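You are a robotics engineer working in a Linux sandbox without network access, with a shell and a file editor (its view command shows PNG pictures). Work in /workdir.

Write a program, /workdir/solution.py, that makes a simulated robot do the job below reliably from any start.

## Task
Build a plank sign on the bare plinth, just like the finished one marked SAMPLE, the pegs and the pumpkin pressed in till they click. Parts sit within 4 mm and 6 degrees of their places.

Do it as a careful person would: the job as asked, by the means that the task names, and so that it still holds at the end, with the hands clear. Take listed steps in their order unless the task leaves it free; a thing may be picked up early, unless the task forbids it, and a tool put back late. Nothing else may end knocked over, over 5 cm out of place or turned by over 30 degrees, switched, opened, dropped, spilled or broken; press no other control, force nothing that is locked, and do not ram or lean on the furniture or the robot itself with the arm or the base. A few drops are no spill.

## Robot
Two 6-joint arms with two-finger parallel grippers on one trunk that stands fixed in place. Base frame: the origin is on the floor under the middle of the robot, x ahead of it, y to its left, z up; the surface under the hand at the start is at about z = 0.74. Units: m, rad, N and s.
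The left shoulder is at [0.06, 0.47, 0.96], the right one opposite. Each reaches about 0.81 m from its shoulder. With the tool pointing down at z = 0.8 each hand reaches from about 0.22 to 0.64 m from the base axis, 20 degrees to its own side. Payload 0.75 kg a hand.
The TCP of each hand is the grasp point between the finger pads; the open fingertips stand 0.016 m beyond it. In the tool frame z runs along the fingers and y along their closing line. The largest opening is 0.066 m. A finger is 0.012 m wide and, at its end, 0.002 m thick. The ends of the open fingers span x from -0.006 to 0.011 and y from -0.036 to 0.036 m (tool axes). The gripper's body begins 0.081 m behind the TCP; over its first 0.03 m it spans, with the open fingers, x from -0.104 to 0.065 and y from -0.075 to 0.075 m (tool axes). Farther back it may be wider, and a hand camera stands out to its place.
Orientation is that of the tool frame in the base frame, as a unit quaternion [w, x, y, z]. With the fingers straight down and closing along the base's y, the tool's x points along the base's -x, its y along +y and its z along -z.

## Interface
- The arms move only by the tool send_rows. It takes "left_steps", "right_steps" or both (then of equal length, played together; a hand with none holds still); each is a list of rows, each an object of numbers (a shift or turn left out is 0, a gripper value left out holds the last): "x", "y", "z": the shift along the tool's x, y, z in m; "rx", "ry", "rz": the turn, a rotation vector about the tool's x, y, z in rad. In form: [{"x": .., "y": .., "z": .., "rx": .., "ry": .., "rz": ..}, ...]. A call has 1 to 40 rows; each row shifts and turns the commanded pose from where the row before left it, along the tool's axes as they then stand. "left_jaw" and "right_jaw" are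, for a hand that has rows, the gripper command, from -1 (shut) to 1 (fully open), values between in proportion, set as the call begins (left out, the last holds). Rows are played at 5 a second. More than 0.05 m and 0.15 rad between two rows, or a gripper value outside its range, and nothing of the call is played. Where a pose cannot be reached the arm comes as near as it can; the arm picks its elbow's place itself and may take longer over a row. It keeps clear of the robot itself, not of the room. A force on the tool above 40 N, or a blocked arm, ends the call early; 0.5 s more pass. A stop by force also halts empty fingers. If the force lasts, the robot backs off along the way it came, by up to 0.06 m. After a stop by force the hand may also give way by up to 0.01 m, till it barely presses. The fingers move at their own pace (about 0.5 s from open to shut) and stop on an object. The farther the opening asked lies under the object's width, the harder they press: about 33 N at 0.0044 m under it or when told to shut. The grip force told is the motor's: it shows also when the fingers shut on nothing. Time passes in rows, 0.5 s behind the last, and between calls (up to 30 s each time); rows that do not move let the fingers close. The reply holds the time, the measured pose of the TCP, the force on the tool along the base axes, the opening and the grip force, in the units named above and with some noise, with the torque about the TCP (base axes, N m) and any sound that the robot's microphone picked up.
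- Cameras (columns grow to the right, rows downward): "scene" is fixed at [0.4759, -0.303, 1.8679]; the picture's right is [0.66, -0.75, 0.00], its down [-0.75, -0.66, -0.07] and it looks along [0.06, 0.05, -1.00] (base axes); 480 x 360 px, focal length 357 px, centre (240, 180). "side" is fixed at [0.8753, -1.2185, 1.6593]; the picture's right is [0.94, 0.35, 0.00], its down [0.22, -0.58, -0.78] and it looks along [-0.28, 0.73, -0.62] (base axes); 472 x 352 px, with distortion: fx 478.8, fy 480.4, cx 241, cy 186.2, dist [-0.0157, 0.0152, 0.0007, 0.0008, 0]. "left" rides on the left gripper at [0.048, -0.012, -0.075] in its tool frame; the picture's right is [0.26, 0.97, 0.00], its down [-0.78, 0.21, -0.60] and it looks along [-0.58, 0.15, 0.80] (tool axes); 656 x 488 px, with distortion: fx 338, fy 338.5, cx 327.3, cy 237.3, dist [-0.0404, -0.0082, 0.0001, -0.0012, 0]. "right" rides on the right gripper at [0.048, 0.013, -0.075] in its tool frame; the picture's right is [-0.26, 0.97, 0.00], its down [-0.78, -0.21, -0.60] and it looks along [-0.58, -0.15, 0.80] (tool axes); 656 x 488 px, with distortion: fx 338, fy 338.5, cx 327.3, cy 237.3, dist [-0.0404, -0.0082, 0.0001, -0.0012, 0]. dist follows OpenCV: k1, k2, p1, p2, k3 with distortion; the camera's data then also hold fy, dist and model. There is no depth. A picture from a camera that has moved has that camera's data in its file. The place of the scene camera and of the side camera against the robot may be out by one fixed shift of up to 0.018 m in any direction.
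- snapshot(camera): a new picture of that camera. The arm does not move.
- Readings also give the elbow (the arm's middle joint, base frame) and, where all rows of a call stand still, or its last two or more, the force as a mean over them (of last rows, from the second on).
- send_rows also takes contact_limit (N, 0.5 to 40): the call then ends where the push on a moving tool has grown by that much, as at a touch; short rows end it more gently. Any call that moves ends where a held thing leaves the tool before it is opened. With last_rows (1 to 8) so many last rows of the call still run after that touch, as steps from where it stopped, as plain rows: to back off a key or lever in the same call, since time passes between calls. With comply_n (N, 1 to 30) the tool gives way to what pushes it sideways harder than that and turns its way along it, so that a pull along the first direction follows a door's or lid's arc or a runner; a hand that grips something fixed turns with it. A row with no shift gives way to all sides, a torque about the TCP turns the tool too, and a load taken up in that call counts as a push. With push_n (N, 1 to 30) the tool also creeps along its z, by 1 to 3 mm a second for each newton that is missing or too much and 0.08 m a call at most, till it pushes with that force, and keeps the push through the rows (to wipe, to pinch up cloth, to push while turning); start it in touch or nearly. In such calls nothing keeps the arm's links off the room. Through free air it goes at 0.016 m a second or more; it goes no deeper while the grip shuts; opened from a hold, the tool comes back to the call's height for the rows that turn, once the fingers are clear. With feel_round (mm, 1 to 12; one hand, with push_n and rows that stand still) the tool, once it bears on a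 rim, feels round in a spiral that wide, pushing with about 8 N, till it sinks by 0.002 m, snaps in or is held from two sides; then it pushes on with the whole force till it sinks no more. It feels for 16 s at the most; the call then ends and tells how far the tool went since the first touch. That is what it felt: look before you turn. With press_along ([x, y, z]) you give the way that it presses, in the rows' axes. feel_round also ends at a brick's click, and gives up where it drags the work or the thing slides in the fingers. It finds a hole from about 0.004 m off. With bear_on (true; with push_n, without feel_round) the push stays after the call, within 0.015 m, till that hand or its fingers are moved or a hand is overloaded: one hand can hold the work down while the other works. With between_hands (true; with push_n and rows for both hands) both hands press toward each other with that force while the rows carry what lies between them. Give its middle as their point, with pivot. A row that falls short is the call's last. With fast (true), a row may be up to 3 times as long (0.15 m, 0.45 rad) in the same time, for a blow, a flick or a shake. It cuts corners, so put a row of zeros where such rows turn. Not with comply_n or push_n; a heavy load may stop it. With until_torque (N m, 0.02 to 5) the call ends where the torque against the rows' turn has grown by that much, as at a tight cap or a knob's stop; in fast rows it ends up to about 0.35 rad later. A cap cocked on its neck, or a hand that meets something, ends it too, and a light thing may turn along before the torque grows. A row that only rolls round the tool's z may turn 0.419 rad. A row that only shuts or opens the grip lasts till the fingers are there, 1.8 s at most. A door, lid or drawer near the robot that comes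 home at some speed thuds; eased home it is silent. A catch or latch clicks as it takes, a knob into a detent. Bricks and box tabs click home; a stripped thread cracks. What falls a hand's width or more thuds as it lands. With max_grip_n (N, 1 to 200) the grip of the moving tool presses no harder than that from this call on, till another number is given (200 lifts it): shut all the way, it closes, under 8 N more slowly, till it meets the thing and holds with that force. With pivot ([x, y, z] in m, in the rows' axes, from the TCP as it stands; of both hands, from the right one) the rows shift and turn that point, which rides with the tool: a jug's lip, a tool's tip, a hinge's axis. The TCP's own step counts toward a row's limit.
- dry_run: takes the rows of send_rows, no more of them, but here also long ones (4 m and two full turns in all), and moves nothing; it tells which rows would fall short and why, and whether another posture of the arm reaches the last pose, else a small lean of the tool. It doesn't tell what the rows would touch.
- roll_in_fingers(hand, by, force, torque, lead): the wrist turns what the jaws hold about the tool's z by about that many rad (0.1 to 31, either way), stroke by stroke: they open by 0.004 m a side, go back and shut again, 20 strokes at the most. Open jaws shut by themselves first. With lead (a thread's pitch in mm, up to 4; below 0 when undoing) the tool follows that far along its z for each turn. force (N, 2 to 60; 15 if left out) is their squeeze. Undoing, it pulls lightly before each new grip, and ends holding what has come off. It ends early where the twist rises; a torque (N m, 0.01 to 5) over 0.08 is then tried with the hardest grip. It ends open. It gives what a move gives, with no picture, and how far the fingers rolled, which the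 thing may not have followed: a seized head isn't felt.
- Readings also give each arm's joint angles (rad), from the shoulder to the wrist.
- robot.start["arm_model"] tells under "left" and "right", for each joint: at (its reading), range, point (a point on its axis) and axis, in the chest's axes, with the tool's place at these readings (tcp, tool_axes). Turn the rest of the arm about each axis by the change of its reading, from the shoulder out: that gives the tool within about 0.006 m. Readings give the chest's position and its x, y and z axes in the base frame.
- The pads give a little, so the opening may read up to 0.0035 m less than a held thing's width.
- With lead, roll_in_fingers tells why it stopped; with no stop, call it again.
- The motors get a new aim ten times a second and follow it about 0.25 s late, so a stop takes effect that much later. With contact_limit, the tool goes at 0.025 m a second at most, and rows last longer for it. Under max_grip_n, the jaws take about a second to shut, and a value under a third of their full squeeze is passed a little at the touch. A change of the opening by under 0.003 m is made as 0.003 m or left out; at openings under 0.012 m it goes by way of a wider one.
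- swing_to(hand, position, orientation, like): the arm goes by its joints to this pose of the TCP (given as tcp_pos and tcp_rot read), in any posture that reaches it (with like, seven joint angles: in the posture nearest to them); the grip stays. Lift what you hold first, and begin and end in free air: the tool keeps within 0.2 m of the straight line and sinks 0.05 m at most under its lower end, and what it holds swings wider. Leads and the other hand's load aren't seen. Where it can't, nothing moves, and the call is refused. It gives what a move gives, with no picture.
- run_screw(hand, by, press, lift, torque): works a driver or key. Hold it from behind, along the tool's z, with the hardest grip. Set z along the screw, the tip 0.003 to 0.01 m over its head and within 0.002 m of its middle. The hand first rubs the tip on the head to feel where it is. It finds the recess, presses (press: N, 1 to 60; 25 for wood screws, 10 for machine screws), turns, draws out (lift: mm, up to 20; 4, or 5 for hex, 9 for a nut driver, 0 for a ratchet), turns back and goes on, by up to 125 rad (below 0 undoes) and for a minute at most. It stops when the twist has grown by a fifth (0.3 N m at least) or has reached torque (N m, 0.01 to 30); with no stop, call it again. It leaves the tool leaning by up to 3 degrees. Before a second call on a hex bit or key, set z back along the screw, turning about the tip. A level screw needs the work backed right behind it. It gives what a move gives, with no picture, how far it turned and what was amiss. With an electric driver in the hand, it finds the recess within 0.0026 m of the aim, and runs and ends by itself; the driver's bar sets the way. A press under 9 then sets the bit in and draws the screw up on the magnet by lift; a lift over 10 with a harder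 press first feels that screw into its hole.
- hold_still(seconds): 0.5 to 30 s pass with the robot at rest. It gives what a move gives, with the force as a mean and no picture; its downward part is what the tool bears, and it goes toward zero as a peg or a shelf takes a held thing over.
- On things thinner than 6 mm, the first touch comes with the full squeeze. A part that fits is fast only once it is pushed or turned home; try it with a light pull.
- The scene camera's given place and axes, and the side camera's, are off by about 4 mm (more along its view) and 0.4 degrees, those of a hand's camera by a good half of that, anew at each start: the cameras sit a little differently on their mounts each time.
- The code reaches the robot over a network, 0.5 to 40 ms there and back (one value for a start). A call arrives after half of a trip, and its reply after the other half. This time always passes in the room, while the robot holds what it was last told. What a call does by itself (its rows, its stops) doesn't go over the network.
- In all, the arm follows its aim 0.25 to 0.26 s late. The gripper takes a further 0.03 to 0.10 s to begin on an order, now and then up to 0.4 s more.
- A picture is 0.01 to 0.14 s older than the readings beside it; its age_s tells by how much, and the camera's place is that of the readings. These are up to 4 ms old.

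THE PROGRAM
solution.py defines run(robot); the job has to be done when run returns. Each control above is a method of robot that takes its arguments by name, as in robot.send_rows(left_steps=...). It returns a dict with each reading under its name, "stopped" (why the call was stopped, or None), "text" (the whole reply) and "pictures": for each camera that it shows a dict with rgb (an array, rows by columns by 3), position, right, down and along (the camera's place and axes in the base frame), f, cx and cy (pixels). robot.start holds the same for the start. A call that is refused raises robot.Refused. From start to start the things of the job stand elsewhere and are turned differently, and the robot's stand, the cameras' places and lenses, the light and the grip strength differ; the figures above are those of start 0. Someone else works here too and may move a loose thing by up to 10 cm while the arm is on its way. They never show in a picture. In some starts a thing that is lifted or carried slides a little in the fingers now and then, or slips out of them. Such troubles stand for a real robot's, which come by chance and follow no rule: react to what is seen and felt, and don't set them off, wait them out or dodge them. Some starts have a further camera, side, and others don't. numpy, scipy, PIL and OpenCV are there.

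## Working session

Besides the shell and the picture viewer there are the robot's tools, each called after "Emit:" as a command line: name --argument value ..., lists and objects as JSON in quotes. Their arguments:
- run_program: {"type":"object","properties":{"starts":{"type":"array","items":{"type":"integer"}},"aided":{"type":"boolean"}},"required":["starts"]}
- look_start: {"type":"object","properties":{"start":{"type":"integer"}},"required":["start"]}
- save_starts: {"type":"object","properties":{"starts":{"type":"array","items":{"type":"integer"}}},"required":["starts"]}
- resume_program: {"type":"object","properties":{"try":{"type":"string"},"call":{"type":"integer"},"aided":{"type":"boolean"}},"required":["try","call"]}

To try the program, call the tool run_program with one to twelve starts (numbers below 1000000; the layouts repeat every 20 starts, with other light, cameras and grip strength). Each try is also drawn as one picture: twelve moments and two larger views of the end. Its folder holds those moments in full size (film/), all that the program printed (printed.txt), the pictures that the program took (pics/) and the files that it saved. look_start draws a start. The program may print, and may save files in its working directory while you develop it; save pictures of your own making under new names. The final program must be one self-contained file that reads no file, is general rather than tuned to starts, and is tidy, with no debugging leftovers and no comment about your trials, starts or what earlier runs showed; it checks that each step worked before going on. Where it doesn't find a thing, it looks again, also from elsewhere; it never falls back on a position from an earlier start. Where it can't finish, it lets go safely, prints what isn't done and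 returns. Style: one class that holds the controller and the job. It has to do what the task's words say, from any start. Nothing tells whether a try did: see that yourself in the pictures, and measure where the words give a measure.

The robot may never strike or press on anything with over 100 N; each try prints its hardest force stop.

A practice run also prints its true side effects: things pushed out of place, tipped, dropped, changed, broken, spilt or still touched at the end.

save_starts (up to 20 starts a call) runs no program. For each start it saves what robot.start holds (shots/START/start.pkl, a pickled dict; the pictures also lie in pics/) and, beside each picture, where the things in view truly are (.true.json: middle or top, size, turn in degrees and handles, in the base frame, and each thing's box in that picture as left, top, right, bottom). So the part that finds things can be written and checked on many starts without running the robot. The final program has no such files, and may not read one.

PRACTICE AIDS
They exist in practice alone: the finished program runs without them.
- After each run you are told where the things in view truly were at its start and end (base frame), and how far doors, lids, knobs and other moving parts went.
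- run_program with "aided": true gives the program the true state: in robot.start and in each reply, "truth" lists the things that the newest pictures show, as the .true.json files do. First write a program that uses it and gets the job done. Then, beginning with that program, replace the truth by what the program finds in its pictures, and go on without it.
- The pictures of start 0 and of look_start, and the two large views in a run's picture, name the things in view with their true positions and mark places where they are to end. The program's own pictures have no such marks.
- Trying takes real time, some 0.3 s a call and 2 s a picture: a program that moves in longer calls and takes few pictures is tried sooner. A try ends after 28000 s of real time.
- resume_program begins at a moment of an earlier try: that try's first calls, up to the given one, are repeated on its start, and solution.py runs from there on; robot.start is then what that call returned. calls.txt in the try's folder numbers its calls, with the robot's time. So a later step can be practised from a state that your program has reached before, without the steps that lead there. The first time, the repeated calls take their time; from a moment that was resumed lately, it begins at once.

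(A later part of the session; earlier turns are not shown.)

```bash
cd /workdir && cat src/h_*.py
```

```text
    # ------------------------------------------------------------ planning

    def task(self, thing, site=None):
        """The poses in the sign that a part may take, with the plinth where it is or at a site.

        The part begins to go in from `rise` over its goal, and is let go `sink` over it at most.
        """
        site, rise, sink = self.where(self.plinth) if site is None else site, 0.012, 0
        if thing.form is POST:
            places, rise = [SOCKETS[[post is thing for post in self.posts].index(True)]], rise + TENON
        elif thing.form is PLANK:
            level = [plank is thing for plank in self.planks].index(True)
            places, depth = [plank_place(level)], POST_TOP - level * PLANK_HIGH
            rise, sink = depth + 0.016, max(0, depth - 0.05)
        elif thing.form is RAIL:
            places = [shift(0, SOCKET_Y, RAIL_Z) @ turn(np.pi * axis) for axis in (0 * X, X, Y, Z)]
        else:
            holes = [(x, SOCKET_Y, RAIL_Z + RAIL_HALF) for x in (-PEG_X, PEG_X)]
            holes = holes if thing.form is PEG else [(*PUMPKIN_AT, PLINTH_TOP)]
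            places = [shift(hole + thing.form.half_height * Z) @ turn(roll * Z) for hole in holes for roll in degrees(180, 15)[1:]]
            rise -= thing.form.tip + thing.form.half_height
        taken = [(inv(self.where(self.plinth)) @ self.where(other))[:3, 3]
                 for other in self.things if other.seated and other.form is thing.form and other is not thing]
        places = [T for T in places if all(np.linalg.norm(T[:3, 3] - at) > 0.02 for at in taken)]
        return Record(goals=site @ np.array(places), rise=rise, sink=sink, extra=0.0)

    def effort(self, hand, poses, rise, sink=0):
        """How awkward it is to reach tool poses, to back off from them and to rise above them."""
        at, backed, above = (strain(self.solve(hand, T)) for T in (
            shift(0, 0, sink) @ poses, shift(0, 0, sink) @ poses @ shift(0, 0, -0.04), shift(0, 0, rise) @ poses))
        return at + above / 2 + np.minimum(backed, 1e6) / 4

    def fits_in(self, hand, thing, hold, T, rise, planes, own):
        """Whether the hand has room to take or leave a thing at tool pose T, and to lift it."""
        width, everything = min(OPENING, hold.width + SPARE), np.vstack([planes, own])
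        checks = ((T, width, everything), (T @ hold.back, width, everything),
                  (shift(0, 0, rise / 2) @ T, hold.width, planes), (shift(0, 0, rise) @ T, hold.width, planes))
        return all(self.room(hand, self.solve(hand, U), near, opening, finger_planes=planes) > 0
                   for U, opening, near in checks)

    def lift_of(self, thing):
        return 0.055 if thing.form.pieces else 0.04

    def plan(self, thing, task):
        """The best hand and grasp for moving a thing to one of a task's goals, or None."""
        start, options = self.where(thing), []
        planes, lift = self.obstacles(but=[thing]), self.lift_of(thing)
        for hand, hold in itertools.product(HANDS, grasps(thing.form)):
            ways, costs = approaches(thing.form, hold)
            takes = hold.cost + costs + self.effort(hand, start @ ways, lift)
            if takes.min() < HOPELESS:
                gives = task.extra + self.effort(hand, task.goals @ hold.T, task.rise, task.sink)
                options.append((takes.min() + gives.min(), hand, hold, ways, takes))
        best = Record(cost=HOPELESS)
        for bound, hand, hold, ways, takes in sorted(options, key=lambda option: option[0]):
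            if bound > best.cost - 0.05:
                break
            take = next((k for k in np.argsort(takes)[:12] if takes[k] - takes.min() + bound < best.cost and self.fits_in(
                hand, thing, hold, start @ ways[k], lift, planes, planes_of([(thing.form, start)]))), None)
            if take is not None:
                cost, goal = self.choose_goal(hand, thing, hold, task, planes, best.cost - takes[take])
                if cost + takes[take] < best.cost:
                    best = Record(cost=cost + takes[take], thing=thing, hand=hand, hold=hold, way=ways[take],
                                  task=task, poses=[goal, shift(0, 0, task.rise) @ goal])
        return best if best.cost < HOPELESS else None

    def choose_goal(self, hand, thing, hold, task, planes, limit=HOPELESS):
        """The cost and the pose of the easiest goal at which a hand with this grasp has room."""
        costs = task.extra + self.effort(hand, task.goals @ hold.T, task.rise, task.sink)
        for k in np.argsort(costs)[:25]:
            T = shift(0, 0, task.sink) @ task.goals[k]
            if costs[k] < limit and self.fits_in(hand, thing, hold, T @ hold.T, task.rise - task.sink, planes,
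                                                 planes_of([(thing.form, T)])):
                return costs[k], task.goals[k]
        return np.inf, None

    @staticmethod
    def clearance(placed, form, rest, states, table=1):
        """How far a thing that rests at each (x, y, yaw) is, seen from above, from all that is placed."""
        def cell(points):
            return (points[..., :2] - MAP_CORNER) / CELL

        free = np.ones(MAP_SIZE, np.uint8) * table
        for other, T in placed:
            cv2.fillConvexPoly(free, cv2.convexHull(np.int32(cell(move(T, other.cloud)) + 0.5)), 0)
        distance = np.minimum(cv2.distanceTransform(free, cv2.DIST_L2, 5), 100) * np.float32(CELL)
        points = move(rest, form.cloud)[:, :2]
        points = points[np.unique(np.round(points / 0.02), axis=0, return_index=True)[1]]
        corners = move(rest, np.vstack([body.points for body in form.solids]))[:, :2]
        points = np.vstack([points, corners[ConvexHull(corners).vertices]]) @ (1, 1j)
        at = np.exp(1j * states[:, 2:]) * points + states[:, :1] + 1j * states[:, 1:2]
        return sample(distance, cell(np.stack([at.real, at.imag], -1))).min(1)

    def fixed(self):
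        return self.placed([self.post_rack, self.plank_rack, self.sample]) + [(PLATFORM, np.eye(4))]

    def loose(self):
        return [thing for thing in self.present() if not thing.seated and thing.parent is None
                and not among(thing, (self.post_rack, self.plank_rack, self.sample, self.plinth))]

    def ease(self, things, places, sites):
        """What it takes, obstacles apart, to bring each of some like parts to each place at each site."""
        chance = np.full((len(things), len(places), len(sites)), 1e-30)
        starts = np.array([self.where(thing) for thing in things])[:, None]
        for hand, hold in itertools.product(HANDS, grasps(things[0].form)):
            ways, costs = approaches(things[0].form, hold)
            takes = (hold.cost + costs + self.effort(hand, starts @ ways, 0.04)).min(1)
            if takes.min() < 4:
                gives = 1.7 * strain(self.solve(hand, sites @ (np.array(places) @ hold.T)[:, None]))
                chance += np.exp(-(takes[:, None, None] + gives) / 0.3)
        return -0.3 * np.log(chance)

    def site_costs(self, states):
        """How ill each (x, y, yaw) of the plinth suits the building."""
        sites = np.array([flat(*state) for state in states])
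        posts = self.ease(self.posts, [shift(0, 0, 0.03) @ T for T in SOCKETS], sites)
        planks = self.ease(self.planks, [shift(0, SOCKET_Y, RAIL_Z + 0.012)], sites)
        beside = self.clearance(self.placed(self.planks + self.posts), BOARD, np.eye(4), states)
        posts = np.minimum(posts[0, 0] + posts[1, 1], posts[0, 1] + posts[1, 0])
        return 0.4 * (posts + planks.sum((0, 1)) / 2 + np.exp((0.085 - beside) / 0.02))

    def plinth_way(self):
        """Poses that lead the plinth over the table to a good site, clear of racks and the sample."""
        T = self.where(self.plinth)
        axes = [now + step * np.arange(np.ceil((low - now) / step), np.floor((high - now) / step) + 1)
                for now, step, low, high in ((T[0, 3], 0.015, 0.23, 0.8), (T[1, 3], 0.015, -0.42, 0.42))]
        axes.append(yaw_of(T) + np.radians(7.5) * np.arange(-16, 17))
        grid = np.stack(np.meshgrid(*axes, indexing="ij"), -1)
        states = grid.reshape(-1, 3)
        first = np.linalg.norm(states - (*T[:2, 3], yaw_of(T)), axis=1).argmin()
        hard = self.clearance(self.fixed(), PLINTH, np.eye(4), states)
        toll = 1 + 6 * np.exp(-hard / 0.012) + np.where(hard < min(0.009, hard[first] - 0.002), 1e3, 0)
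        for thing in self.loose():
            toll += 0.6 * (self.clearance(self.placed([thing]), PLINTH, np.eye(4), states) < 0.02)
        index, moves, size = np.arange(len(states)).reshape(grid.shape[:3]), [], grid.shape[:3]
        for step in list(itertools.product((-1, 0, 1), repeat=3))[14:]:
            a, b = (index[tuple(slice(max(0, way * k), n + min(0, way * k)) for k, n in zip(step, size))].ravel()
                    for way in (1, -1))
            moves.append((a, b, np.linalg.norm(np.multiply(step, (0.015, 0.015, 0.022))) * (toll[a] + toll[b]) / 2))
        a, b, length = map(np.concatenate, zip(*moves))
        cost, before = dijkstra(csr_matrix((length, (a, b)), (len(states),) * 2), False, first, True)
        ends = np.flatnonzero((cost < 5) & (states[:, 0] < 0.52) & (np.abs(states[:, 1]) < 0.25) & (index.ravel() % 2 == 0))
        ends = np.r_[first, ends]
        cost = cost[ends] + self.site_costs(states[ends]) + 0.3 * np.exp(-hard[ends] / 0.012) + 0.25 * (ends != first)
        way = [ends[cost.argmin()]]
        while way[-1] != first:
            way.append(before[way[-1]])
        way = states[way[::-1]]
        way[1:-1] = (way[:-2] + way[1:-1] + way[2:]) / 3
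        return [flat(*state) for state in way]

    def plan_drag(self, way):
        """The hand and grasp that take the plinth farthest along its way, or None."""
        options, planes = [], self.obstacles(but=[self.plinth])
        for hand, hold in itertools.product(HANDS, grasps(PLINTH)):
            for T, cost in zip(*approaches(PLINTH, hold)):
                efforts = self.effort(hand, np.array(way) @ T, 0.0)
                count = np.argmin(np.r_[efforts < 4, False])
                if count > 1:
                    options.append((hold.cost + cost + efforts[:count].max() / 2, count, hand, hold, T))

        def worth(option):
            return option[0] + 3 * (1 - option[1] / len(way)) + (option[1] < len(way))

        best = None
        for cost, count, hand, hold, T in sorted(options, key=worth)[:60]:
            if best and worth((cost, count)) >= worth(best):
                break
            if self.fits_in(hand, self.plinth, hold, way[0] @ T, 0.0, planes, planes_of([(PLINTH, way[0])])):
                clear = [self.room(hand, self.solve(hand, U @ T), planes, hold.width + SPARE) > 0.003 for U in way[:count]]
                option = cost, np.argmin(clear + [False]), hand, hold, T
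                if option[1] > 1 and (best is None or worth(option) < worth(best)):
                    best = option
        return best and Record(thing=self.plinth, poses=way[1:best[1]], hand=best[2], hold=best[3], way=best[4])

    def plan_parking(self, thing, way):
        """A move of a part to a free place, off the plinth's way, from where it can go into the sign."""
        rest = rests(thing.form)[0]
        states = np.array(list(itertools.product(np.arange(0.24, 0.66, 0.03), np.arange(-0.66, 0.67, 0.03), degrees(180, 30)[1:])))
        others = self.placed([other for other in self.loose() if other is not thing]) + [(PLINTH, T) for T in way]
        room = self.clearance(self.fixed() + others, thing.form, rest, states, self.table)
        tall = self.clearance([(BOARD, way[-1])] + self.placed([post for post in self.posts if not post.seated]),
                              thing.form, rest, states)
        keep = (room > 0.022) & (tall > 0.06)
        places = np.array([flat(*state) @ rest for state in states[keep]])
        onward, task = np.full(len(places), np.inf), self.task(thing, way[-1])
        for hand, hold in itertools.product(HANDS, grasps(thing.form)):
            final = hold.cost + self.effort(hand, task.goals @ hold.T, task.rise).min()
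            for T in [hold.T, turn(np.pi * Z) @ hold.T][:1 + bool(thing.form.pieces)]:
                if final < 4 and (rest @ T)[2, 2] < -0.6:
                    onward = np.minimum(onward, final + self.effort(hand, places @ T, self.lift_of(thing)))
        extra = onward + 2 * np.exp(-room[keep] / 0.025) + 4 * np.exp(-tall[keep] / 0.05)
        extra += np.linalg.norm(places[:, :2, 3] - self.where(thing)[:2, 3], axis=1)
        best = np.argsort(extra)[:1500]
        twins = [np.eye(4), turn(np.pi * (Z if thing.form.pieces else X))]
        goals = np.vstack([places[best] @ twin for twin in twins])
        return self.plan(thing, Record(goals=goals, rise=0.04, sink=0, extra=np.tile(extra[best], 2)))
```

```bash
cd /workdir && cat src/i_*.py src/j_*.py; cat dev/dbg.py; cat dev/x4.py dev/x2.py dev/x3.py dev/build.sh
```

```text
    # ------------------------------------------------------------ taking and leaving

    def take_hold(self, plan):
        """Looks at a thing from just before the grasp, then closes in and shuts the fingers."""
        thing, hand, hold = plan.thing, plan.hand, plan.hold
        expected = self.where(thing) @ plan.way
        self.make_way(hand, self.solve(hand, [expected] + [T @ hold.T for T in plan.poses]))
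        self.look_from(hand, self.solve(hand, expected @ hold.back))
        if not thing.fits and not self.confirm(thing, hand):
            thing.known = False
            raise Trouble(f"the {thing.name} is not where it was")
        T = self.where(thing) @ plan.way
        if np.linalg.norm(untwist(inv(expected) @ T) * (1, 1, 1, 0.05, 0.05, 0.05)) > 0.012:
            raise Trouble(f"the {thing.name} has shifted")
        self.travel(hand, self.solve(hand, T @ hold.back))
        self.jaws(hand, min(OPENING, hold.width + SPARE))
        for back, within in ((0.018, 0.003), (0, 0.0018)):
            self.settle(hand, T @ shift(0, 0, -back), hold.pinch, within, tries=3)
        self.jaws(hand, 0)

    def pick(self, plan):
        thing, hand, hold, arm = plan.thing, plan.hand, plan.hold, self.arms[plan.hand]
        if thing.form.pieces:
            self.rename(thing, plan.way @ inv(hold.T))
            plan.way = hold.T
        self.take_hold(plan)
        if arm.width < hold.width * 0.8 - 0.004:
            self.let_go(hand, hold)
            raise Trouble(f"the grasp missed the {thing.name}")
        inside = inv(self.tool(hand)) @ self.where(thing)
        pinch = move(inside @ hold.T, hold.pinch)
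        inside = shift(0, -pinch[1], 0) @ turn(swing((inside @ hold.T)[:3, 1], Y), pinch) @ inside
        self.steer(hand, [shift(0, 0, self.lift_of(thing)) @ self.tool(hand)], 0.008)
        frame = self.tool(hand) @ shift(pinch)
        self.put(thing, self.tool(hand) @ inside, SLIP + (0, 0, 0, 0.06, 0, 0.06) * np.array(bool(thing.form.pieces)), hand, frame)
        arm.held, arm.hold, thing.seated = thing, hold, False
        self.check_grip(thing, hold.width)

    def check_grip(self, thing, width):
        if abs(self.arms[thing.parent].width - width + 0.002) > 0.003 + 0.1 * width:
            raise Trouble(f"the {thing.name} is not held as it should be")

    def let_go(self, hand, hold):
        """Opens the fingers and backs off."""
        self.jaws(hand, min(OPENING, hold.width + SPARE))
        self.steer(hand, [self.tool(hand) @ hold.back], 0.01)

    def release(self, thing, T, spread, parent=None):
        """Lets go of a thing, which is expected to come to rest at T."""
        hand, arm = thing.parent, self.arms[thing.parent]
        self.put(thing, T, spread, parent)
        arm.held = None
        self.let_go(hand, arm.hold)

    def posture_for(self, thing, T):
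        return self.solve(thing.parent, T @ inv(thing.value))

    def guide(self, thing, poses, step=0.004, force=0, point=(0, 0, 0), tremble=8):
        """Moves a held thing through poses, perhaps pushing down with one of its points."""
        push = -force * Z, move(thing.value, point)
        self.steer(thing.parent, [T @ inv(thing.value) for T in poses], step, tremble, push)

    def align(self, thing, T, point=(0, 0, 0), **how):
        return self.settle(thing.parent, T @ inv(thing.value), move(thing.value, point), **how)

    def miss(self, thing, T, point=(0, 0, 0)):
        """How far a point of a thing is from where it would be at pose T."""
        return move(self.where(thing), point) - move(T, point)

    def hover(self, thing, task):
        """Carries a held thing to over the easiest goal; that goal."""
        hand = thing.parent
        hold = Record(**{**vars(self.arms[hand].hold), "T": inv(thing.value)})
        _, goal = self.choose_goal(hand, thing, hold, task, self.obstacles(but=[thing]))
        if goal is None:
            raise Trouble(f"the {thing.name} can't be set down the way it is held")
        self.travel(hand, self.posture_for(thing, shift(0, 0, task.rise) @ goal))
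        return goal

    def park(self, thing, way):
        """Lays a part down at a better place."""
        plan = self.plan_parking(thing, way)
        if plan is None:
            raise Trouble(f"the {thing.name} can't be moved to a better place")
        self.pick(plan)
        goal = self.hover(thing, plan.task)
        self.align(thing, shift(0, 0, 0.008) @ goal, within=0.003, tries=2)
        self.guide(thing, [goal], force=1)
        self.release(thing, goal, TUMBLE if thing.form.pieces else NUDGE / 3)

    def drag(self, way):
        """Pulls the plinth by a socket's wall along as much of its way as one grasp allows."""
        plan = self.plan_drag(way)
        if plan is None:
            raise Trouble("no hand can pull the plinth")
        hand, arm = plan.hand, self.arms[plan.hand]
        self.take_hold(plan)
        inside = inv(self.tool(hand)) @ self.where(self.plinth)
        if abs(arm.width - plan.hold.width) < 0.008:
            self.steer(hand, [T @ inv(inside) for T in plan.poses], 0.01, push=(-1.5 * Z, plan.hold.pinch))
        T = self.tool(hand) @ inside
        self.put(self.plinth, flat(*T[:2, 3], yaw_of(T)), (0.006, 0.006, 0.0002, 0.001, 0.001, 0.06))
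        self.let_go(hand, plan.hold)
        if not self.confirm(self.plinth, hand):
            self.plinth.known = False

    # ------------------------------------------------------------ setting parts in

    def watch(self, thing, partners, point, goal):
        """Measures a held part against those it goes into, with the other hand's camera."""
        hand, view, seen = thing.parent, None, False
        self.doubt(thing, SLIP, self.tool(hand))
        start = self.where(thing)
        avoid = [self.posture_for(thing, T) for T in (start, between(start, goal, 0.5), goal)]
        for _ in range(3):
            view = self.look(OTHER[hand], [thing] + partners, move(self.where(thing), point), avoid=avoid, unlike=view) or view
            seen = seen or bool(view and thing.fits)
            if seen and max(self.scatter(thing, partner, point) for partner in partners) < 0.0007:
                break
        if not seen:
            raise Trouble(f"the {thing.name} can't be made out in the hand")

    def seat_post(self, post, goal):
        """Dips one corner of the tenon into the socket, draws it into the socket's corner and rights it."""
        place = inv(self.where(self.plinth)) @ goal
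        self.watch(post, [self.plinth], -TENON * Z, goal)
        goal, planes = self.where(self.plinth) @ place, self.obstacles(but=[post], arm=OTHER[post.parent])

        def leaning(way, inset, height):
            corner = way * TENON_HALF - TENON * Z
            return goal @ shift((TENON + height) * Z - inset * way) @ turn(0.12 * np.cross(Z, way), corner)

        def awkwardness(way):
            q = self.posture_for(post, leaning(way, 0, 0))
            return strain(q) + np.exp(-self.room(post.parent, q, planes) / 0.01)

        way = min((np.array([i, j, 0]) for i in (-1, 1) for j in (-1, 1)), key=awkwardness)
        corner = way * TENON_HALF - TENON * Z
        self.align(post, leaning(way, 0.0015, 0.004), corner, within=0.0012)
        self.guide(post, [leaning(way, 0.0015, -0.002)], 0.0015, 1, corner)
        self.guide(post, [leaning(way, -0.0012, -0.003), goal @ shift(0.0012 * way + (TENON - 0.005) * Z),
                          goal @ shift(0, 0, TENON - 0.008)], 0.002, 1.5, corner)
        if self.miss(post, goal)[2] > TENON - 0.004:
            self.guide(post, [shift(0, 0, TENON + 0.012) @ goal])
            raise Trouble("the tenon missed its socket")
        self.guide(post, [goal], 0.004, 4)
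        self.guide(post, [self.where(post)], tremble=0)
        self.release(post, goal, (0.0004, 0.0004, 0.002, 0.01, 0.01, 0.02), self.plinth)

    def bridge(self, goal, x):
        """A goal moved to lie centred between two points, one at x in each post's top."""
        ends = [move(self.where(post), (x, 0, POST_TOP)) for post in self.posts]
        along = (ends[1] - ends[0]) * (1, 1, 0)
        aside = (np.mean(ends, 0) - goal[:3, 3]) * (1, 1, 0)
        return shift(aside) @ turn(swing(goal[:3, 0], along * np.sign(along @ goal[:3, 0])), goal[:3, 3]) @ goal

    def seat_plank(self, plank, goal):
        """Dips one end into its groove, then the other, and lowers the plank as far as the hand can go."""
        hand, place = plank.parent, inv(self.where(self.plinth)) @ goal
        depth = PLINTH_TOP + POST_TOP - place[2, 3]
        self.watch(plank, self.posts, 0 * Z, shift(0, 0, max(0, depth - 0.12)) @ goal)
        goal = self.bridge(self.where(self.plinth) @ place, 0)
        planes = self.obstacles(but=[plank], arm=OTHER[hand])

        def dipped(end, inset, height):
            return goal @ shift(-end * inset, 0, depth + height) @ turn(0.07 * end * Y, end * PLANK_HALF * X)

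        end = min((-1, 1), key=lambda end: strain(self.posture_for(plank, dipped(end, 0, 0.004))))
        self.align(plank, dipped(end, 0.0035, 0.004), within=0.0015, lever=0.08)
        self.guide(plank, [dipped(end, 0.0035, -0.008), dipped(end, -0.002, -0.008),
                           goal @ shift(0.002 * end, 0, depth - 0.012), goal @ shift(0, 0, depth - 0.025)], 0.003)
        if self.miss(plank, goal)[2] > depth - 0.018:
            self.guide(plank, [shift(0, 0, depth + 0.016) @ goal])
            raise Trouble("the plank missed its grooves")
        lowest = depth - 0.025
        for height in np.r_[np.arange(lowest, 0.002, -0.004), 0.001]:
            if self.room(hand, self.posture_for(plank, shift(0, 0, height) @ goal), planes, 0.008 + SPARE) < 0:
                break
            lowest = height
        self.guide(plank, [shift(0, 0, lowest) @ goal], 0.008)
        self.release(plank, goal, (0.001, 0.0005, 0.001, 0.01, 0.005, 0.004), self.plinth)

    def seat_rail(self, rail, goal):
        place = inv(self.where(self.plinth)) @ goal
        self.watch(rail, self.posts, 0 * Z, goal)
        goal = self.bridge(self.where(self.plinth) @ place, -0.004)
        self.align(rail, shift(0, 0, 0.003) @ goal, within=0.001, lever=0.08)
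        self.guide(rail, [goal], 0.002, 0.5)
        self.release(rail, goal, (0.0015, 0.0015, 0.0005, 0.005, 0.003, 0.015), self.plinth)

    def seat_knob(self, thing, goal):
        """Sets a peg's or the pumpkin's tip into its hole and presses till it clicks."""
        form, base = thing.form, self.rail if thing.form is PEG else self.plinth
        shaft, tip = -form.tip - form.half_height, form.tip * Z
        self.watch(thing, [base], tip, goal)
        holes = [(x, 0, 0) for x in (-PEG_X, PEG_X)] if base is self.rail else [(*PUMPKIN_AT, 0)]
        hole = min(move(self.where(base), holes), key=lambda at: np.linalg.norm(at - goal[:3, 3]))
        goal = shift((hole - goal[:3, 3]) * (1, 1, 0)) @ goal
        self.align(thing, shift(0, 0, shaft + 0.003) @ goal, tip, within=0.001)
        self.guide(thing, [shift(0, 0, shaft - 0.007) @ goal], 0.0015, 0.5, tip)
        if self.miss(thing, goal)[2] > shaft - 0.003:
            self.guide(thing, [shift(0, 0, shaft + 0.012) @ goal])
            raise Trouble(f"the {thing.name} missed its hole")
        self.sounds.clear()
        for force in (2, 8, 12, 16, 20, 25):
            self.guide(thing, [goal], 0.003, force, tremble=4)
            if "snap" in self.sounds:
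                break
        self.guide(thing, [shift(0, 0, min(0, self.miss(thing, goal)[2])) @ goal], 0.003, 3, tremble=0)
        self.release(thing, goal, (0.0005, 0.0005, 0.003, 0.02, 0.02, 0.02), self.plinth)

    # ------------------------------------------------------------ the job

    def draw_near(self):
        """Clears a way and pulls the plinth to where both hands can work on it."""
        for _ in range(5):
            way = self.plinth_way()
            states = np.array([(*T[:2, 3], yaw_of(T)) for T in way])
            for thing in sorted(self.loose(), key=lambda thing: not thing.form.pieces):
                if len(way) > 1 and self.clearance(self.placed([thing]), PLINTH, np.eye(4), states).min() < 0.015:
                    self.park(thing, way)
            if len(way) == 1:
                return
            self.drag(way)

    def mount(self, thing):
        """Fetches a part and sets it into the sign."""
        for _ in range(2):
            plan = self.plan(thing, self.task(thing))
            if plan and plan.cost < 3.5 or thing.parent is not None:
                break
            self.park(thing, [self.where(self.plinth)])
        if plan is None:
            raise Trouble(f"no hand can set the {thing.name} in")
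        self.pick(plan)
        goal = self.hover(thing, plan.task)
        seat = {"post": self.seat_post, "plank": self.seat_plank, "rail": self.seat_rail}.get(thing.name, self.seat_knob)
        seat(thing, goal)
        thing.seated = True
        self.study(self.snap(OTHER[plan.hand]))

    def order_posts(self):
        """Gives each post the socket that suits it; the posts, the one that goes farther first."""
        def cost(posts):
            self.posts = posts
            plans = [self.plan(post, self.task(post)) for post in posts]
            return sum(plan.cost if plan else HOPELESS for plan in plans)

        self.posts = min(self.posts[:], self.posts[::-1], key=cost)
        shoulder = self.arms[self.nearer_hand(self.middle(self.post_rack))].shoulder
        return sorted(self.posts, key=lambda post: -np.linalg.norm((self.task(post).goals[0] - shoulder)[:3, 3]))

    def build(self):
        self.survey()
        self.draw_near()
        for thing in [self.pumpkin] + self.order_posts() + self.planks + [self.rail] + self.pegs:
            self.mount(thing)
        for hand in HANDS:
            self.rest(hand)


# ================================================================ development only
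import time as _time, pickle as _pickle, io as _io, traceback as _tb, os as _os
np.set_printoptions(precision=3, suppress=True, linewidth=200)
_FORMS = {k: v for k, v in list(globals().items()) if isinstance(v, Record) and hasattr(v, 'cloud')}
_LOG = []


def L(*a):
    _LOG.append(' '.join(('%.3f' % x) if isinstance(x, (float, np.floating)) else str(x) for x in a))


class _P(_pickle.Pickler):
    def persistent_id(self, o):
        if isinstance(o, Record):
            return next((k for k, v in _FORMS.items() if v is o), None)


class _U(_pickle.Unpickler):
    def persistent_load(self, k):
        return _FORMS[k]


class Spy:
    def __init__(s, robot):
        s.r, s.start, s.Refused, s.n, s.truth, s.t = robot, robot.start, robot.Refused, 0, {}, 0

    def __getattr__(s, name):
        def call(**k):
            s.n += 1
            r = getattr(s.r, name)(**k)
            s.t = r.get('time_s', s.t)
            if r.get('truth'): s.truth = r['truth']
            if r.get('stopped'): L('   STOP', s.n, r['stopped'])
            if r.get('heard'): L('   HEARD', s.n, r['heard'])
            return r
        return call


def mm(v): return np.round(np.asarray(v) * 1e3, 1)
def err(A, B):
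    d = untwist(inv(A) @ B); return '%s mm %s deg' % (mm(d[:3]), np.round(np.degrees(d[3:]), 1))


class Debug(SignBuilder):
    def __init__(self, robot, state=None):
        if state is None:
            super().__init__(Spy(robot))
        else:
            self.robot = Spy(robot); d = _U(open(state, 'rb')).load(); self.robot.n = d.pop('_n'); vars(self).update(d)
            self.take_in(robot.start)
            for a in self.arms.values():
                for k, v in dict(bias=np.zeros(6), give=np.zeros(6), gain=.9).items(): vars(a).setdefault(k, v)

    def save(self, name):
        d = {k: v for k, v in vars(self).items() if k != 'robot'}; d['_n'] = self.robot.n
        d['reading'] = {k: v for k, v in d['reading'].items() if k != 'pictures'}
        with open('ck_%03d_%s.pkl' % (self.robot.n, name), 'wb') as f: _P(f).dump(d)

    def draw(self, view, things=None):
        im = np.uint8(view.rgb)[..., ::-1].copy(); m = self.outline(view, things or self.present(), spacing=6)
        if m is not None:
            o, p = find_edges(view.rgb, m.pixels, m.normals, 3); ok = ((p > 0) & (abs(o) < (.9 + 1.2 * m.slop)[:, None])).any(1)
            for u, k in zip(m.pixels, ok): cv2.circle(im, tuple((u + .5).astype(int)), 1, (0, 255, 0) if k else (0, 0, 255), -1)
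        cv2.imwrite('v%03d_%s.jpg' % (self.robot.n, view.camera), im)

    def study(self, view):
        C = self.eye(view)[0]
        if view.camera != 'scene' and KEEP: self.save('pre'); _pickle.dump((view.camera, view.lens), open('pic_%03d.pkl' % self.robot.n, 'wb'))
        super().study(view)
        d = untwist(inv(C) @ self.eye(view)[0])
        L('  see', self.robot.n, view.camera, 'd %.1fmm %.1fdeg' % (np.linalg.norm(d[:3]) * 1e3, np.degrees(np.linalg.norm(d[3:]))),
          'ok:', sum(t.fits is True for t in self.present()), 'bad:', [t.name for t in self.present() if t.fits is False])
        self.draw(view)
        return view


    def state(self, hand):
        a = self.arms[hand]
        return 'F', np.round(self.reading[hand + '_force']).astype(int), 'lead', np.round(mm(a.sent - a.q - friction(a.q)[0] - a.bias)).astype(int), 'w %.1f' % (a.width * 1e3)

    def guide(self, thing, poses, step=0.004, force=0, point=(0, 0, 0), **k):
        r = super().guide(thing, poses, step, force, point, **k)
        R = self.where(self.plinth)[:3, :3]
        L('  guide', self.robot.n, 'f', force, 'miss', mm(self.miss(thing, poses[-1], point) @ R),
          'rot', np.round(np.degrees(untwist(self.where(thing) @ inv(poses[-1]))[3:] @ R), 1), *self.state(thing.parent))
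        if FILM and force < 5: self.draw(self.snap(OTHER[thing.parent]))
        return r

    def settle(self, hand, T, *a, **k):
        n = self.robot.n; r = super().settle(hand, T, *a, **k)
        L('  settle', self.robot.n, 'tries', self.robot.n - n, 'left %.1f' % (r * 1e3))
        return r

    def jaws(self, hand, width):
        super().jaws(hand, width)
        if width == 0: L('  shut', self.robot.n, 'w %.1f' % (self.arms[hand].width * 1e3), 'grip', self.reading[hand + '_gripper_force'])

    def watch(self, thing, partners, point, goal):
        before = thing.value
        try: super().watch(thing, partners, point, goal)
        finally: L('  watch', self.robot.n, 'in hand', err(before, thing.value), 'scatter', [float(mm(self.scatter(thing, p, point))) for p in partners])

    def take_hold(self, plan):
        h = plan.hold
        L('  hold', plan.hand, 'cost %.1f' % getattr(plan, 'cost', 0), 'at', mm(move(h.T, h.pinch)), 'z', np.round(h.T[:3, 2], 2), 'y', np.round(h.T[:3, 1], 2), 'skew %.0f' % np.degrees(np.arcsin(abs((self.where(plan.thing) @ plan.way)[2, 1]))))
        super().take_hold(plan)
        if FILM: self.draw(self.snap(plan.hand))

    def mount(self, thing):
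        L('> mount', thing.name, '@%d t=%.0f' % (self.robot.n, self.robot.t)); self.save('mount_' + thing.name)
        super().mount(thing)
        self.true_sign([thing])

    def true_sign(self, things=None):
        T = self.robot.truth; T = T.get('things', []) if isinstance(T, dict) else T
        P = [t for t in T if 'bare' in t['name']]
        for thing in things or []:
            L('  est', thing.name, thing.fits, err(self.nearest_goal(thing), self.where(thing)))
        if P:
            P = flat(*P[0]['centre'][:2], np.radians(P[0]['yaw']))
            for t in T:
                c = move(inv(P), t['centre'])
                if abs(c[0]) < .14 and abs(c[1]) < .06 and 'bare' not in t['name'] and (things is None or min(np.linalg.norm(self.middle(x) - t['centre']) for x in things) < .025):
                    L('  true', t['name'], np.round(mm(c)), round(np.degrees(wrap(np.radians(t['yaw']) - yaw_of(P)))), t['tilt'])

    def nearest_goal(self, thing):
        W = self.where(thing)
        return min(self.task(thing).goals, key=lambda G: np.linalg.norm((G - W) * (.05, .05, .05, 1)))


KEEP = FILM = False
STATS = []


def traced(name, show=None):
    def f(self, *a, **k):
        t0, n0 = _time.process_time(), self.robot.n
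        names = [getattr(x, 'name', x) for x in a if isinstance(x, str) or hasattr(x, 'name')]
        L('>', name, *names, '@%d t=%.0f' % (n0, self.robot.t))
        if name in CHECKPOINTS: self.save(name)
        try:
            r = getattr(SignBuilder, name)(self, *a, **k)
        except Exception as e:
            L('!', name, repr(e)); raise
        if show: L('<', name, show(self, r, *a), 'cpu %.1f' % (_time.process_time() - t0))
        return r
    if hasattr(SignBuilder, name): setattr(Debug, name, f)


CHECKPOINTS = ('drag', 'draw_near')
for _n in ('survey', 'search', 'sort_planks', 'find_groove', 'draw_near', 'drag', 'park', 'pick', 'recover', 'release'):
    traced(_n)
traced('find', lambda s, r, v, t, *a: (r, s.where(t)[:3, 3], round(np.degrees(yaw_of(s.where(t))))))
traced('fit_knob', lambda s, r, v, t, *a: (r, s.where(t)[:3, 3], s.where(t)[:3, 2]))


def guarded(robot, body, state=None):
    t0 = _time.time(); b = Debug(robot, state)
    try:
        body(b)
    except Exception:
        L(' > '.join(f.name for f in _tb.extract_tb(__import__('sys').exc_info()[2])[2:]), _tb.format_exc().split('\n')[-4:]); print(_tb.format_exc().split('\n')[-2][:200])
    b.save('end')
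    print('calls', b.robot.n, 'sim %.0f real %.0f cpu %.0f' % (b.robot.t, _time.time() - t0, _time.process_time()))
    open('log.txt', 'w').write('\n'.join(_LOG) + '\n')

def run(robot):
    def body(b):
        post=[t for t in b.posts if t.parent in HANDS][0]; h=post.parent; a=b.arms[h]; rng=np.random.default_rng(0)
        place=inv(b.where(b.plinth))@b.nearest_goal(post)
        ways=[np.array([i,j,0]) for i in(-1,1) for j in (-1,1)]
        for n in range(12):
            b.doubt(b.plinth,NUDGE/4,b.where(b.plinth)); b.doubt(post,SLIP,b.tool(h)); b.study(b.snap('left'))
            true=b.where(b.plinth)@place; off=np.r_[rng.uniform(-1,1,2)*1.2e-3,0]; goal=shift(off)@true; way=ways[n%4]
            corner=way*TENON_HALF-TENON*Z
            def leaning(inset,height,tilt=.2): return goal@shift((TENON+height)*Z-inset*way)@turn(tilt*np.cross(Z,way)/1.414,corner)
            L(b.posture_for(post,leaning(0,0)))
            if strain(b.posture_for(post,leaning(0,0)))>1.5: way=ways[0]; corner=way*TENON_HALF-TENON*Z
            L('---',n,way,'off',mm(off@true[:3,:3]),'plinth',mm(b.where(b.plinth)[:2,3]))
            if n<8:
                b.align(post,leaning(.002,.006),corner,within=.0015,tries=3)
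                b.guide(post,[leaning(.002,-.003)],.0015,0,corner,tremble=4)
                b.guide(post,[leaning(-.0015,-.003),leaning(-.0015,-.005,0),goal@shift(0,0,TENON-.008)],.002,2,corner,tremble=4)
            else:
                b.align(post,leaning(0,.006,0),corner,within=.0015,tries=3)
                b.guide(post,[leaning(0,-.001,0)],.0015,0,corner,tremble=4)
                r=b.robot.send_rows(**{h+'_steps':[{}]*2},push_n=8,feel_round=4,press_along=(-b.read_tool(h)[2,:3]).tolist()); b.take_in(r)
                L(r['text'].split('\n')[-1][:300] if 'chest' not in r['text'].split('\n')[-1] else r['text'][:300],r['time_s'])
                a.sent=a.q+friction(a.q)[0]+a.bias; a.give*=0
            L('RESULT depth %.1f'%(TENON*1e3-b.miss(post,goal)[2]*1e3))
            b.guide(post,[shift(0,0,.03-b.miss(post,goal)[2])@b.where(post)],.005,tremble=2)
            if n>=8: b.anchor(h)
    guarded(robot, body,'/workdir/runs/025_start26/ck_153_end.pkl')

FILM = True
def run(robot):
    guarded(robot, lambda b: b.build())

FILM = True
def run(robot):
    def body(b):
        for t in [b.pumpkin] * (not b.pumpkin.seated) + b.order_posts() + b.planks + [b.rail] + b.pegs: b.mount(t)
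        for h in HANDS: b.rest(h)
    guarded(robot, body, '/workdir/runs/014_start26/ck_129_mount_post.pkl')
#!/bin/bash
# build.sh [experiment.py] -> solution.py (debug build); without argument the final build
cd /workdir
if [ -n "$1" ]; then cat src/[a-y]_*.py dev/dbg.py "$1" > solution.py; else cat src/[a-z]_*.py > solution.py; fi
python -c "import ast;ast.parse(open('/workdir/solution.py').read())" && wc -l solution.py
```

```bash
cd /workdir && cat runs/028*/log.txt | cut -c1-220 | head -90; ls runs/028*/ | head -30; tail -25 runs/028*/calls.txt | cut -c1-400
```

```text
  see 154 left d 0.1mm 0.1deg ok: 6 bad: []
[ 1.255  0.822  0.803  0.038  1.076 -0.302]
--- 0 [-1 -1  0] off [0.5 0.4 0. ] plinth [291.1  20.5]
  settle 156 tries 2 left 0.7
  guide 157 f 0 miss [ 0.2  1.2 -0.6] rot [ 0.1 -0.  -0.1] F [-3 -9 -4] lead [-1  0 -1 -1  1 -4] w 24.9
  guide 158 f 2 miss [5.1 1.  7.5] rot [-0.  -0.9  0.1] F [1 4 4] lead [-2 15  9 -7  4  1] w 24.9
RESULT depth 0.7
  guide 159 f 0 miss [-0.9  0.5 -3.8] rot [ 0.1  0.3 -0.1] F [-1 -2 -3] lead [-1 -6  0  2  0 -4] w 24.9
  see 160 left d 0.0mm 0.0deg ok: 6 bad: []
[ 1.098  0.974  0.525  0.371  1.27  -0.421]
--- 1 [-1  1  0] off [ 1.2 -1.  -0. ] plinth [291.2  20.3]
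  settle 163 tries 3 left 0.8
  guide 164 f 0 miss [-0.4 -1.  -0. ] rot [-0.   0.1 -0.3] F [ -8 -15  -6] lead [ 1 -2  5  4 -3 -7] w 24.9
  guide 165 f 2 miss [ 3.8 -1.3  7.3] rot [-0.1 -0.7 -0.1] F [3 5 7] lead [ 1 12 14 -2 -3 -2] w 24.9
RESULT depth 0.8
  guide 166 f 0 miss [-1.5  0.  -2.7] rot [0.3 0.5 0. ] F [ -5 -10  -4] lead [  2  -7   8  -2 -10   0] w 24.9
  see 167 left d 0.0mm 0.0deg ok: 6 bad: []
[ 1.2    0.496  1.518  0.316  0.375 -0.563]
--- 2 [ 1 -1  0] off [-1.   0.7  0. ] plinth [291.4  20.3]
  settle 170 tries 3 left 0.6
  guide 171 f 0 miss [1.9 0.6 2. ] rot [-0.  -0.4 -0.1] F [0 3 0] lead [-2  3 -2  1  7 -5] w 24.9
  guide 172 f 2 miss [ 3.8 -0.1  7.3] rot [-0.2 -0.8  0.1] F [-2 -2  2] lead [-1 18  4 -4  5  1] w 24.9
RESULT depth 0.5
  guide 173 f 0 miss [-1.9  0.7 -5.1] rot [0.  0.4 0. ] F [-3 -4 -5] lead [-1 -4 -7  2  4  0] w 24.9
  see 174 left d 0.1mm 0.0deg ok: 6 bad: []
[ 1.029  0.586  1.38   0.853  0.624 -0.97 ]
--- 3 [1 1 0] off [-0.6  0.2  0. ] plinth [291.5  20.2]
  settle 175 tries 1 left 1.5
  guide 176 f 0 miss [ 1.  -0.9  2.8] rot [-0.4 -0.4  0.2] F [ 0  0 -1] lead [ 0  6 -3 -4  3  9] w 24.9
  guide 177 f 2 miss [ 2.9 -1.5  7.4] rot [-0.3 -0.8 -0. ] F [ -6 -14   0] lead [ 0 19  2 -1  5  1] w 24.9
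RESULT depth 0.6
  guide 178 f 0 miss [-1.5  1.5 -7.1] rot [0.1 0.5 0.2] F [-2  0 -6] lead [-1 -9 -5 -3  5  5] w 24.9
  see 179 left d 0.0mm 0.0deg ok: 6 bad: []
[ 1.242  0.73   1.011  0.09   0.847 -0.342]
--- 4 [-1 -1  0] off [-1.  0.  0.] plinth [291.6  20.1]
  settle 182 tries 3 left 1.1
  guide 183 f 0 miss [-0.6 -0.2  0.3] rot [ 0.   0.  -0.1] F [-1 -1 -2] lead [ 1  1 -1  0 -1  0] w 24.9
  guide 184 f 2 miss [ 5.6 -0.5  7.3] rot [-0.1 -0.8 -0.3] F [-2 -1  2] lead [ -2  11  15   2   3 -12] w 24.9
RESULT depth 0.8
  guide 185 f 0 miss [-2.3 -0.1 -5.2] rot [0.2 0.6 0.2] F [-1 -2 -4] lead [ 2 -8  1 -4 -6  8] w 24.9
  see 186 left d 0.1mm 0.0deg ok: 6 bad: []
[ 1.083  0.832  0.837  0.46   1.006 -0.522]
--- 5 [-1  1  0] off [1.1 0.8 0. ] plinth [291.3  20.1]
  settle 188 tries 2 left 1.3
  guide 189 f 0 miss [-0.4  0.3 -0.7] rot [-0.   0.2  0. ] F [ 3  6 -2] lead [-1 -2  2  2 -2 -2] w 24.9
  guide 190 f 2 miss [ 4.6 -2.5  7.5] rot [-0.3 -0.9 -0. ] F [4 8 6] lead [ 1 13 11 -3  4  3] w 24.9
RESULT depth 0.7
  guide 191 f 0 miss [-1.7  0.5 -5.8] rot [0.  0.5 0.1] F [-5 -7 -5] lead [-1 -8 -1  1  0  2] w 24.9
  see 192 left d 0.1mm 0.0deg ok: 5 bad: ['pumpkin']
[ 1.182  0.472  1.63   0.794  0.211 -1.044]
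--- 6 [-1 -1  0] off [1.1 0.9 0. ] plinth [291.3  20.1]
  settle 194 tries 2 left 1.1
  guide 195 f 0 miss [ 0.6  0.1 -0.1] rot [-0.  -0.   0.2] F [-4 -9 -4] lead [ 0 -2  3 -2 -1  4] w 24.9
  guide 196 f 2 miss [-2.7  1.6 -9.7] rot [ 0.3  0.9 -0. ] F [-2  0 -6] lead [-2 -8  5  3  1 -6] w 24.9
RESULT depth 17.6
  guide 197 f 0 miss [-3.   0.3 -7.5] rot [0.1 0.8 0.2] F [-3 -8 -6] lead [  1 -11   1   2  -5   2] w 24.9
  see 198 left d 0.1mm 0.0deg ok: 6 bad: []
[ 1.02   0.57   1.444  1.011  0.568 -1.124]
--- 7 [1 1 0] off [0.7 0.6 0. ] plinth [291.3  20.2]
  settle 201 tries 3 left 0.9
  guide 202 f 0 miss [ 1.5 -1.4  2.4] rot [-0.2 -0.3  0.1] F [-5 -4 -2] lead [ 1  1  4  0 -1  2] w 24.9
  guide 203 f 2 miss [ 3.4 -2.   7.2] rot [-0.2 -0.9 -0.1] F [ 0 -1  2] lead [ 2 17  4 -8  5  6] w 24.9
RESULT depth 0.7
  guide 204 f 0 miss [-2.6  1.8 -7.2] rot [0.3 0.6 0.2] F [-1  0 -4] lead [ 0 -9 -5 -4  0  5] w 24.9
  see 205 left d 0.0mm 0.0deg ok: 5 bad: ['pumpkin']
[ 1.232  0.685  1.122  0.133  0.716 -0.379]
--- 8 [-1 -1  0] off [-0.2  0.9  0. ] plinth [291.3  20.1]
  settle 206 tries 1 left 1.1
  guide 207 f 0 miss [2.2 0.2 1.1] rot [ 0.1 -0.3  0.1] F [ 3  7 -2] lead [ 0 -3  6 -7 -2  5] w 24.9
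time_s: 543.3
left_tcp_pos: [0.2938, 0.1955, 0.818]
left_tcp_rot: [0.224, 0.777, 0.455, -0.374]
left_force: [-0.7, 0.4, 0.5]
left_mean force: [0.01, -0.03, 0.03]
left_wrist_torque: [-0.02, 0.0, -0.04]
left_width: 0.0661
left_gripper_force: 0.0
left_joint angles: [0.417, 0.466, 0.0, 2.152, 1.131, 1.0 543.300
RESULT depth 3.4
  guide 209 f 0 miss [ -5.6  -0.5 -11.7] rot [-0.2  1.1  0.3] F [-2  1  5] lead [  0 -11 -12   3   4  10] w 25.2
  see 211 left d 0.1mm 0.0deg ok: 6 bad: []
[ 1.086  0.802  0.917  0.484  0.923 -0.552]
--- 9 [-1  1  0] off [ 0.2 -0.5 -0. ] plinth [291.2  20.1]
  settle 212 tries 1 left 1.1
  guide 213 f 0 miss [ 1.1 -0.   1.6] rot [ 0.2 -0.2 -0.2] F [-4 -8 -3] lead [ 1  1  3 -4 -1 -2] w 25.2
time_s: 568.7
left_tcp_pos: [0.2938, 0.1954, 0.818]
left_tcp_rot: [0.224, 0.777, 0.455, -0.374]
left_force: [1.0, 0.4, 0.0]
left_mean force: [-0.01, -0.07, -0.02]
calls.txt
ck_229_end.pkl
film
film.png
log.txt
pics
printed.txt
solution.py
v154_left.jpg
v160_left.jpg
v167_left.jpg
v174_left.jpg
v179_left.jpg
v186_left.jpg
v192_left.jpg
v198_left.jpg
v205_left.jpg
v211_left.jpg
v217_left.jpg
v223_left.jpg
205 520.0 s snapshot
206 522.7 s send_rows
207 524.8 s send_rows
208 543.3 s send_rows
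209 544.6 s send_rows
210 545.4 s swing_to
211 545.4 s snapshot
212 548.2 s send_rows
213 550.3 s send_rows
214 568.7 s send_rows
215 570.0 s send_rows
216 570.8 s swing_to
217 570.8 s snapshot
218 573.6 s send_rows
219 575.8 s send_rows
220 594.1 s send_rows
221 595.4 s send_rows
222 596.2 s swing_to
223 596.2 s snapshot
224 599.0 s send_rows
225 601.4 s send_rows
226 603.5 s send_rows
227 621.9 s send_rows
228 623.2 s send_rows
229 624.0 s swing_to
```

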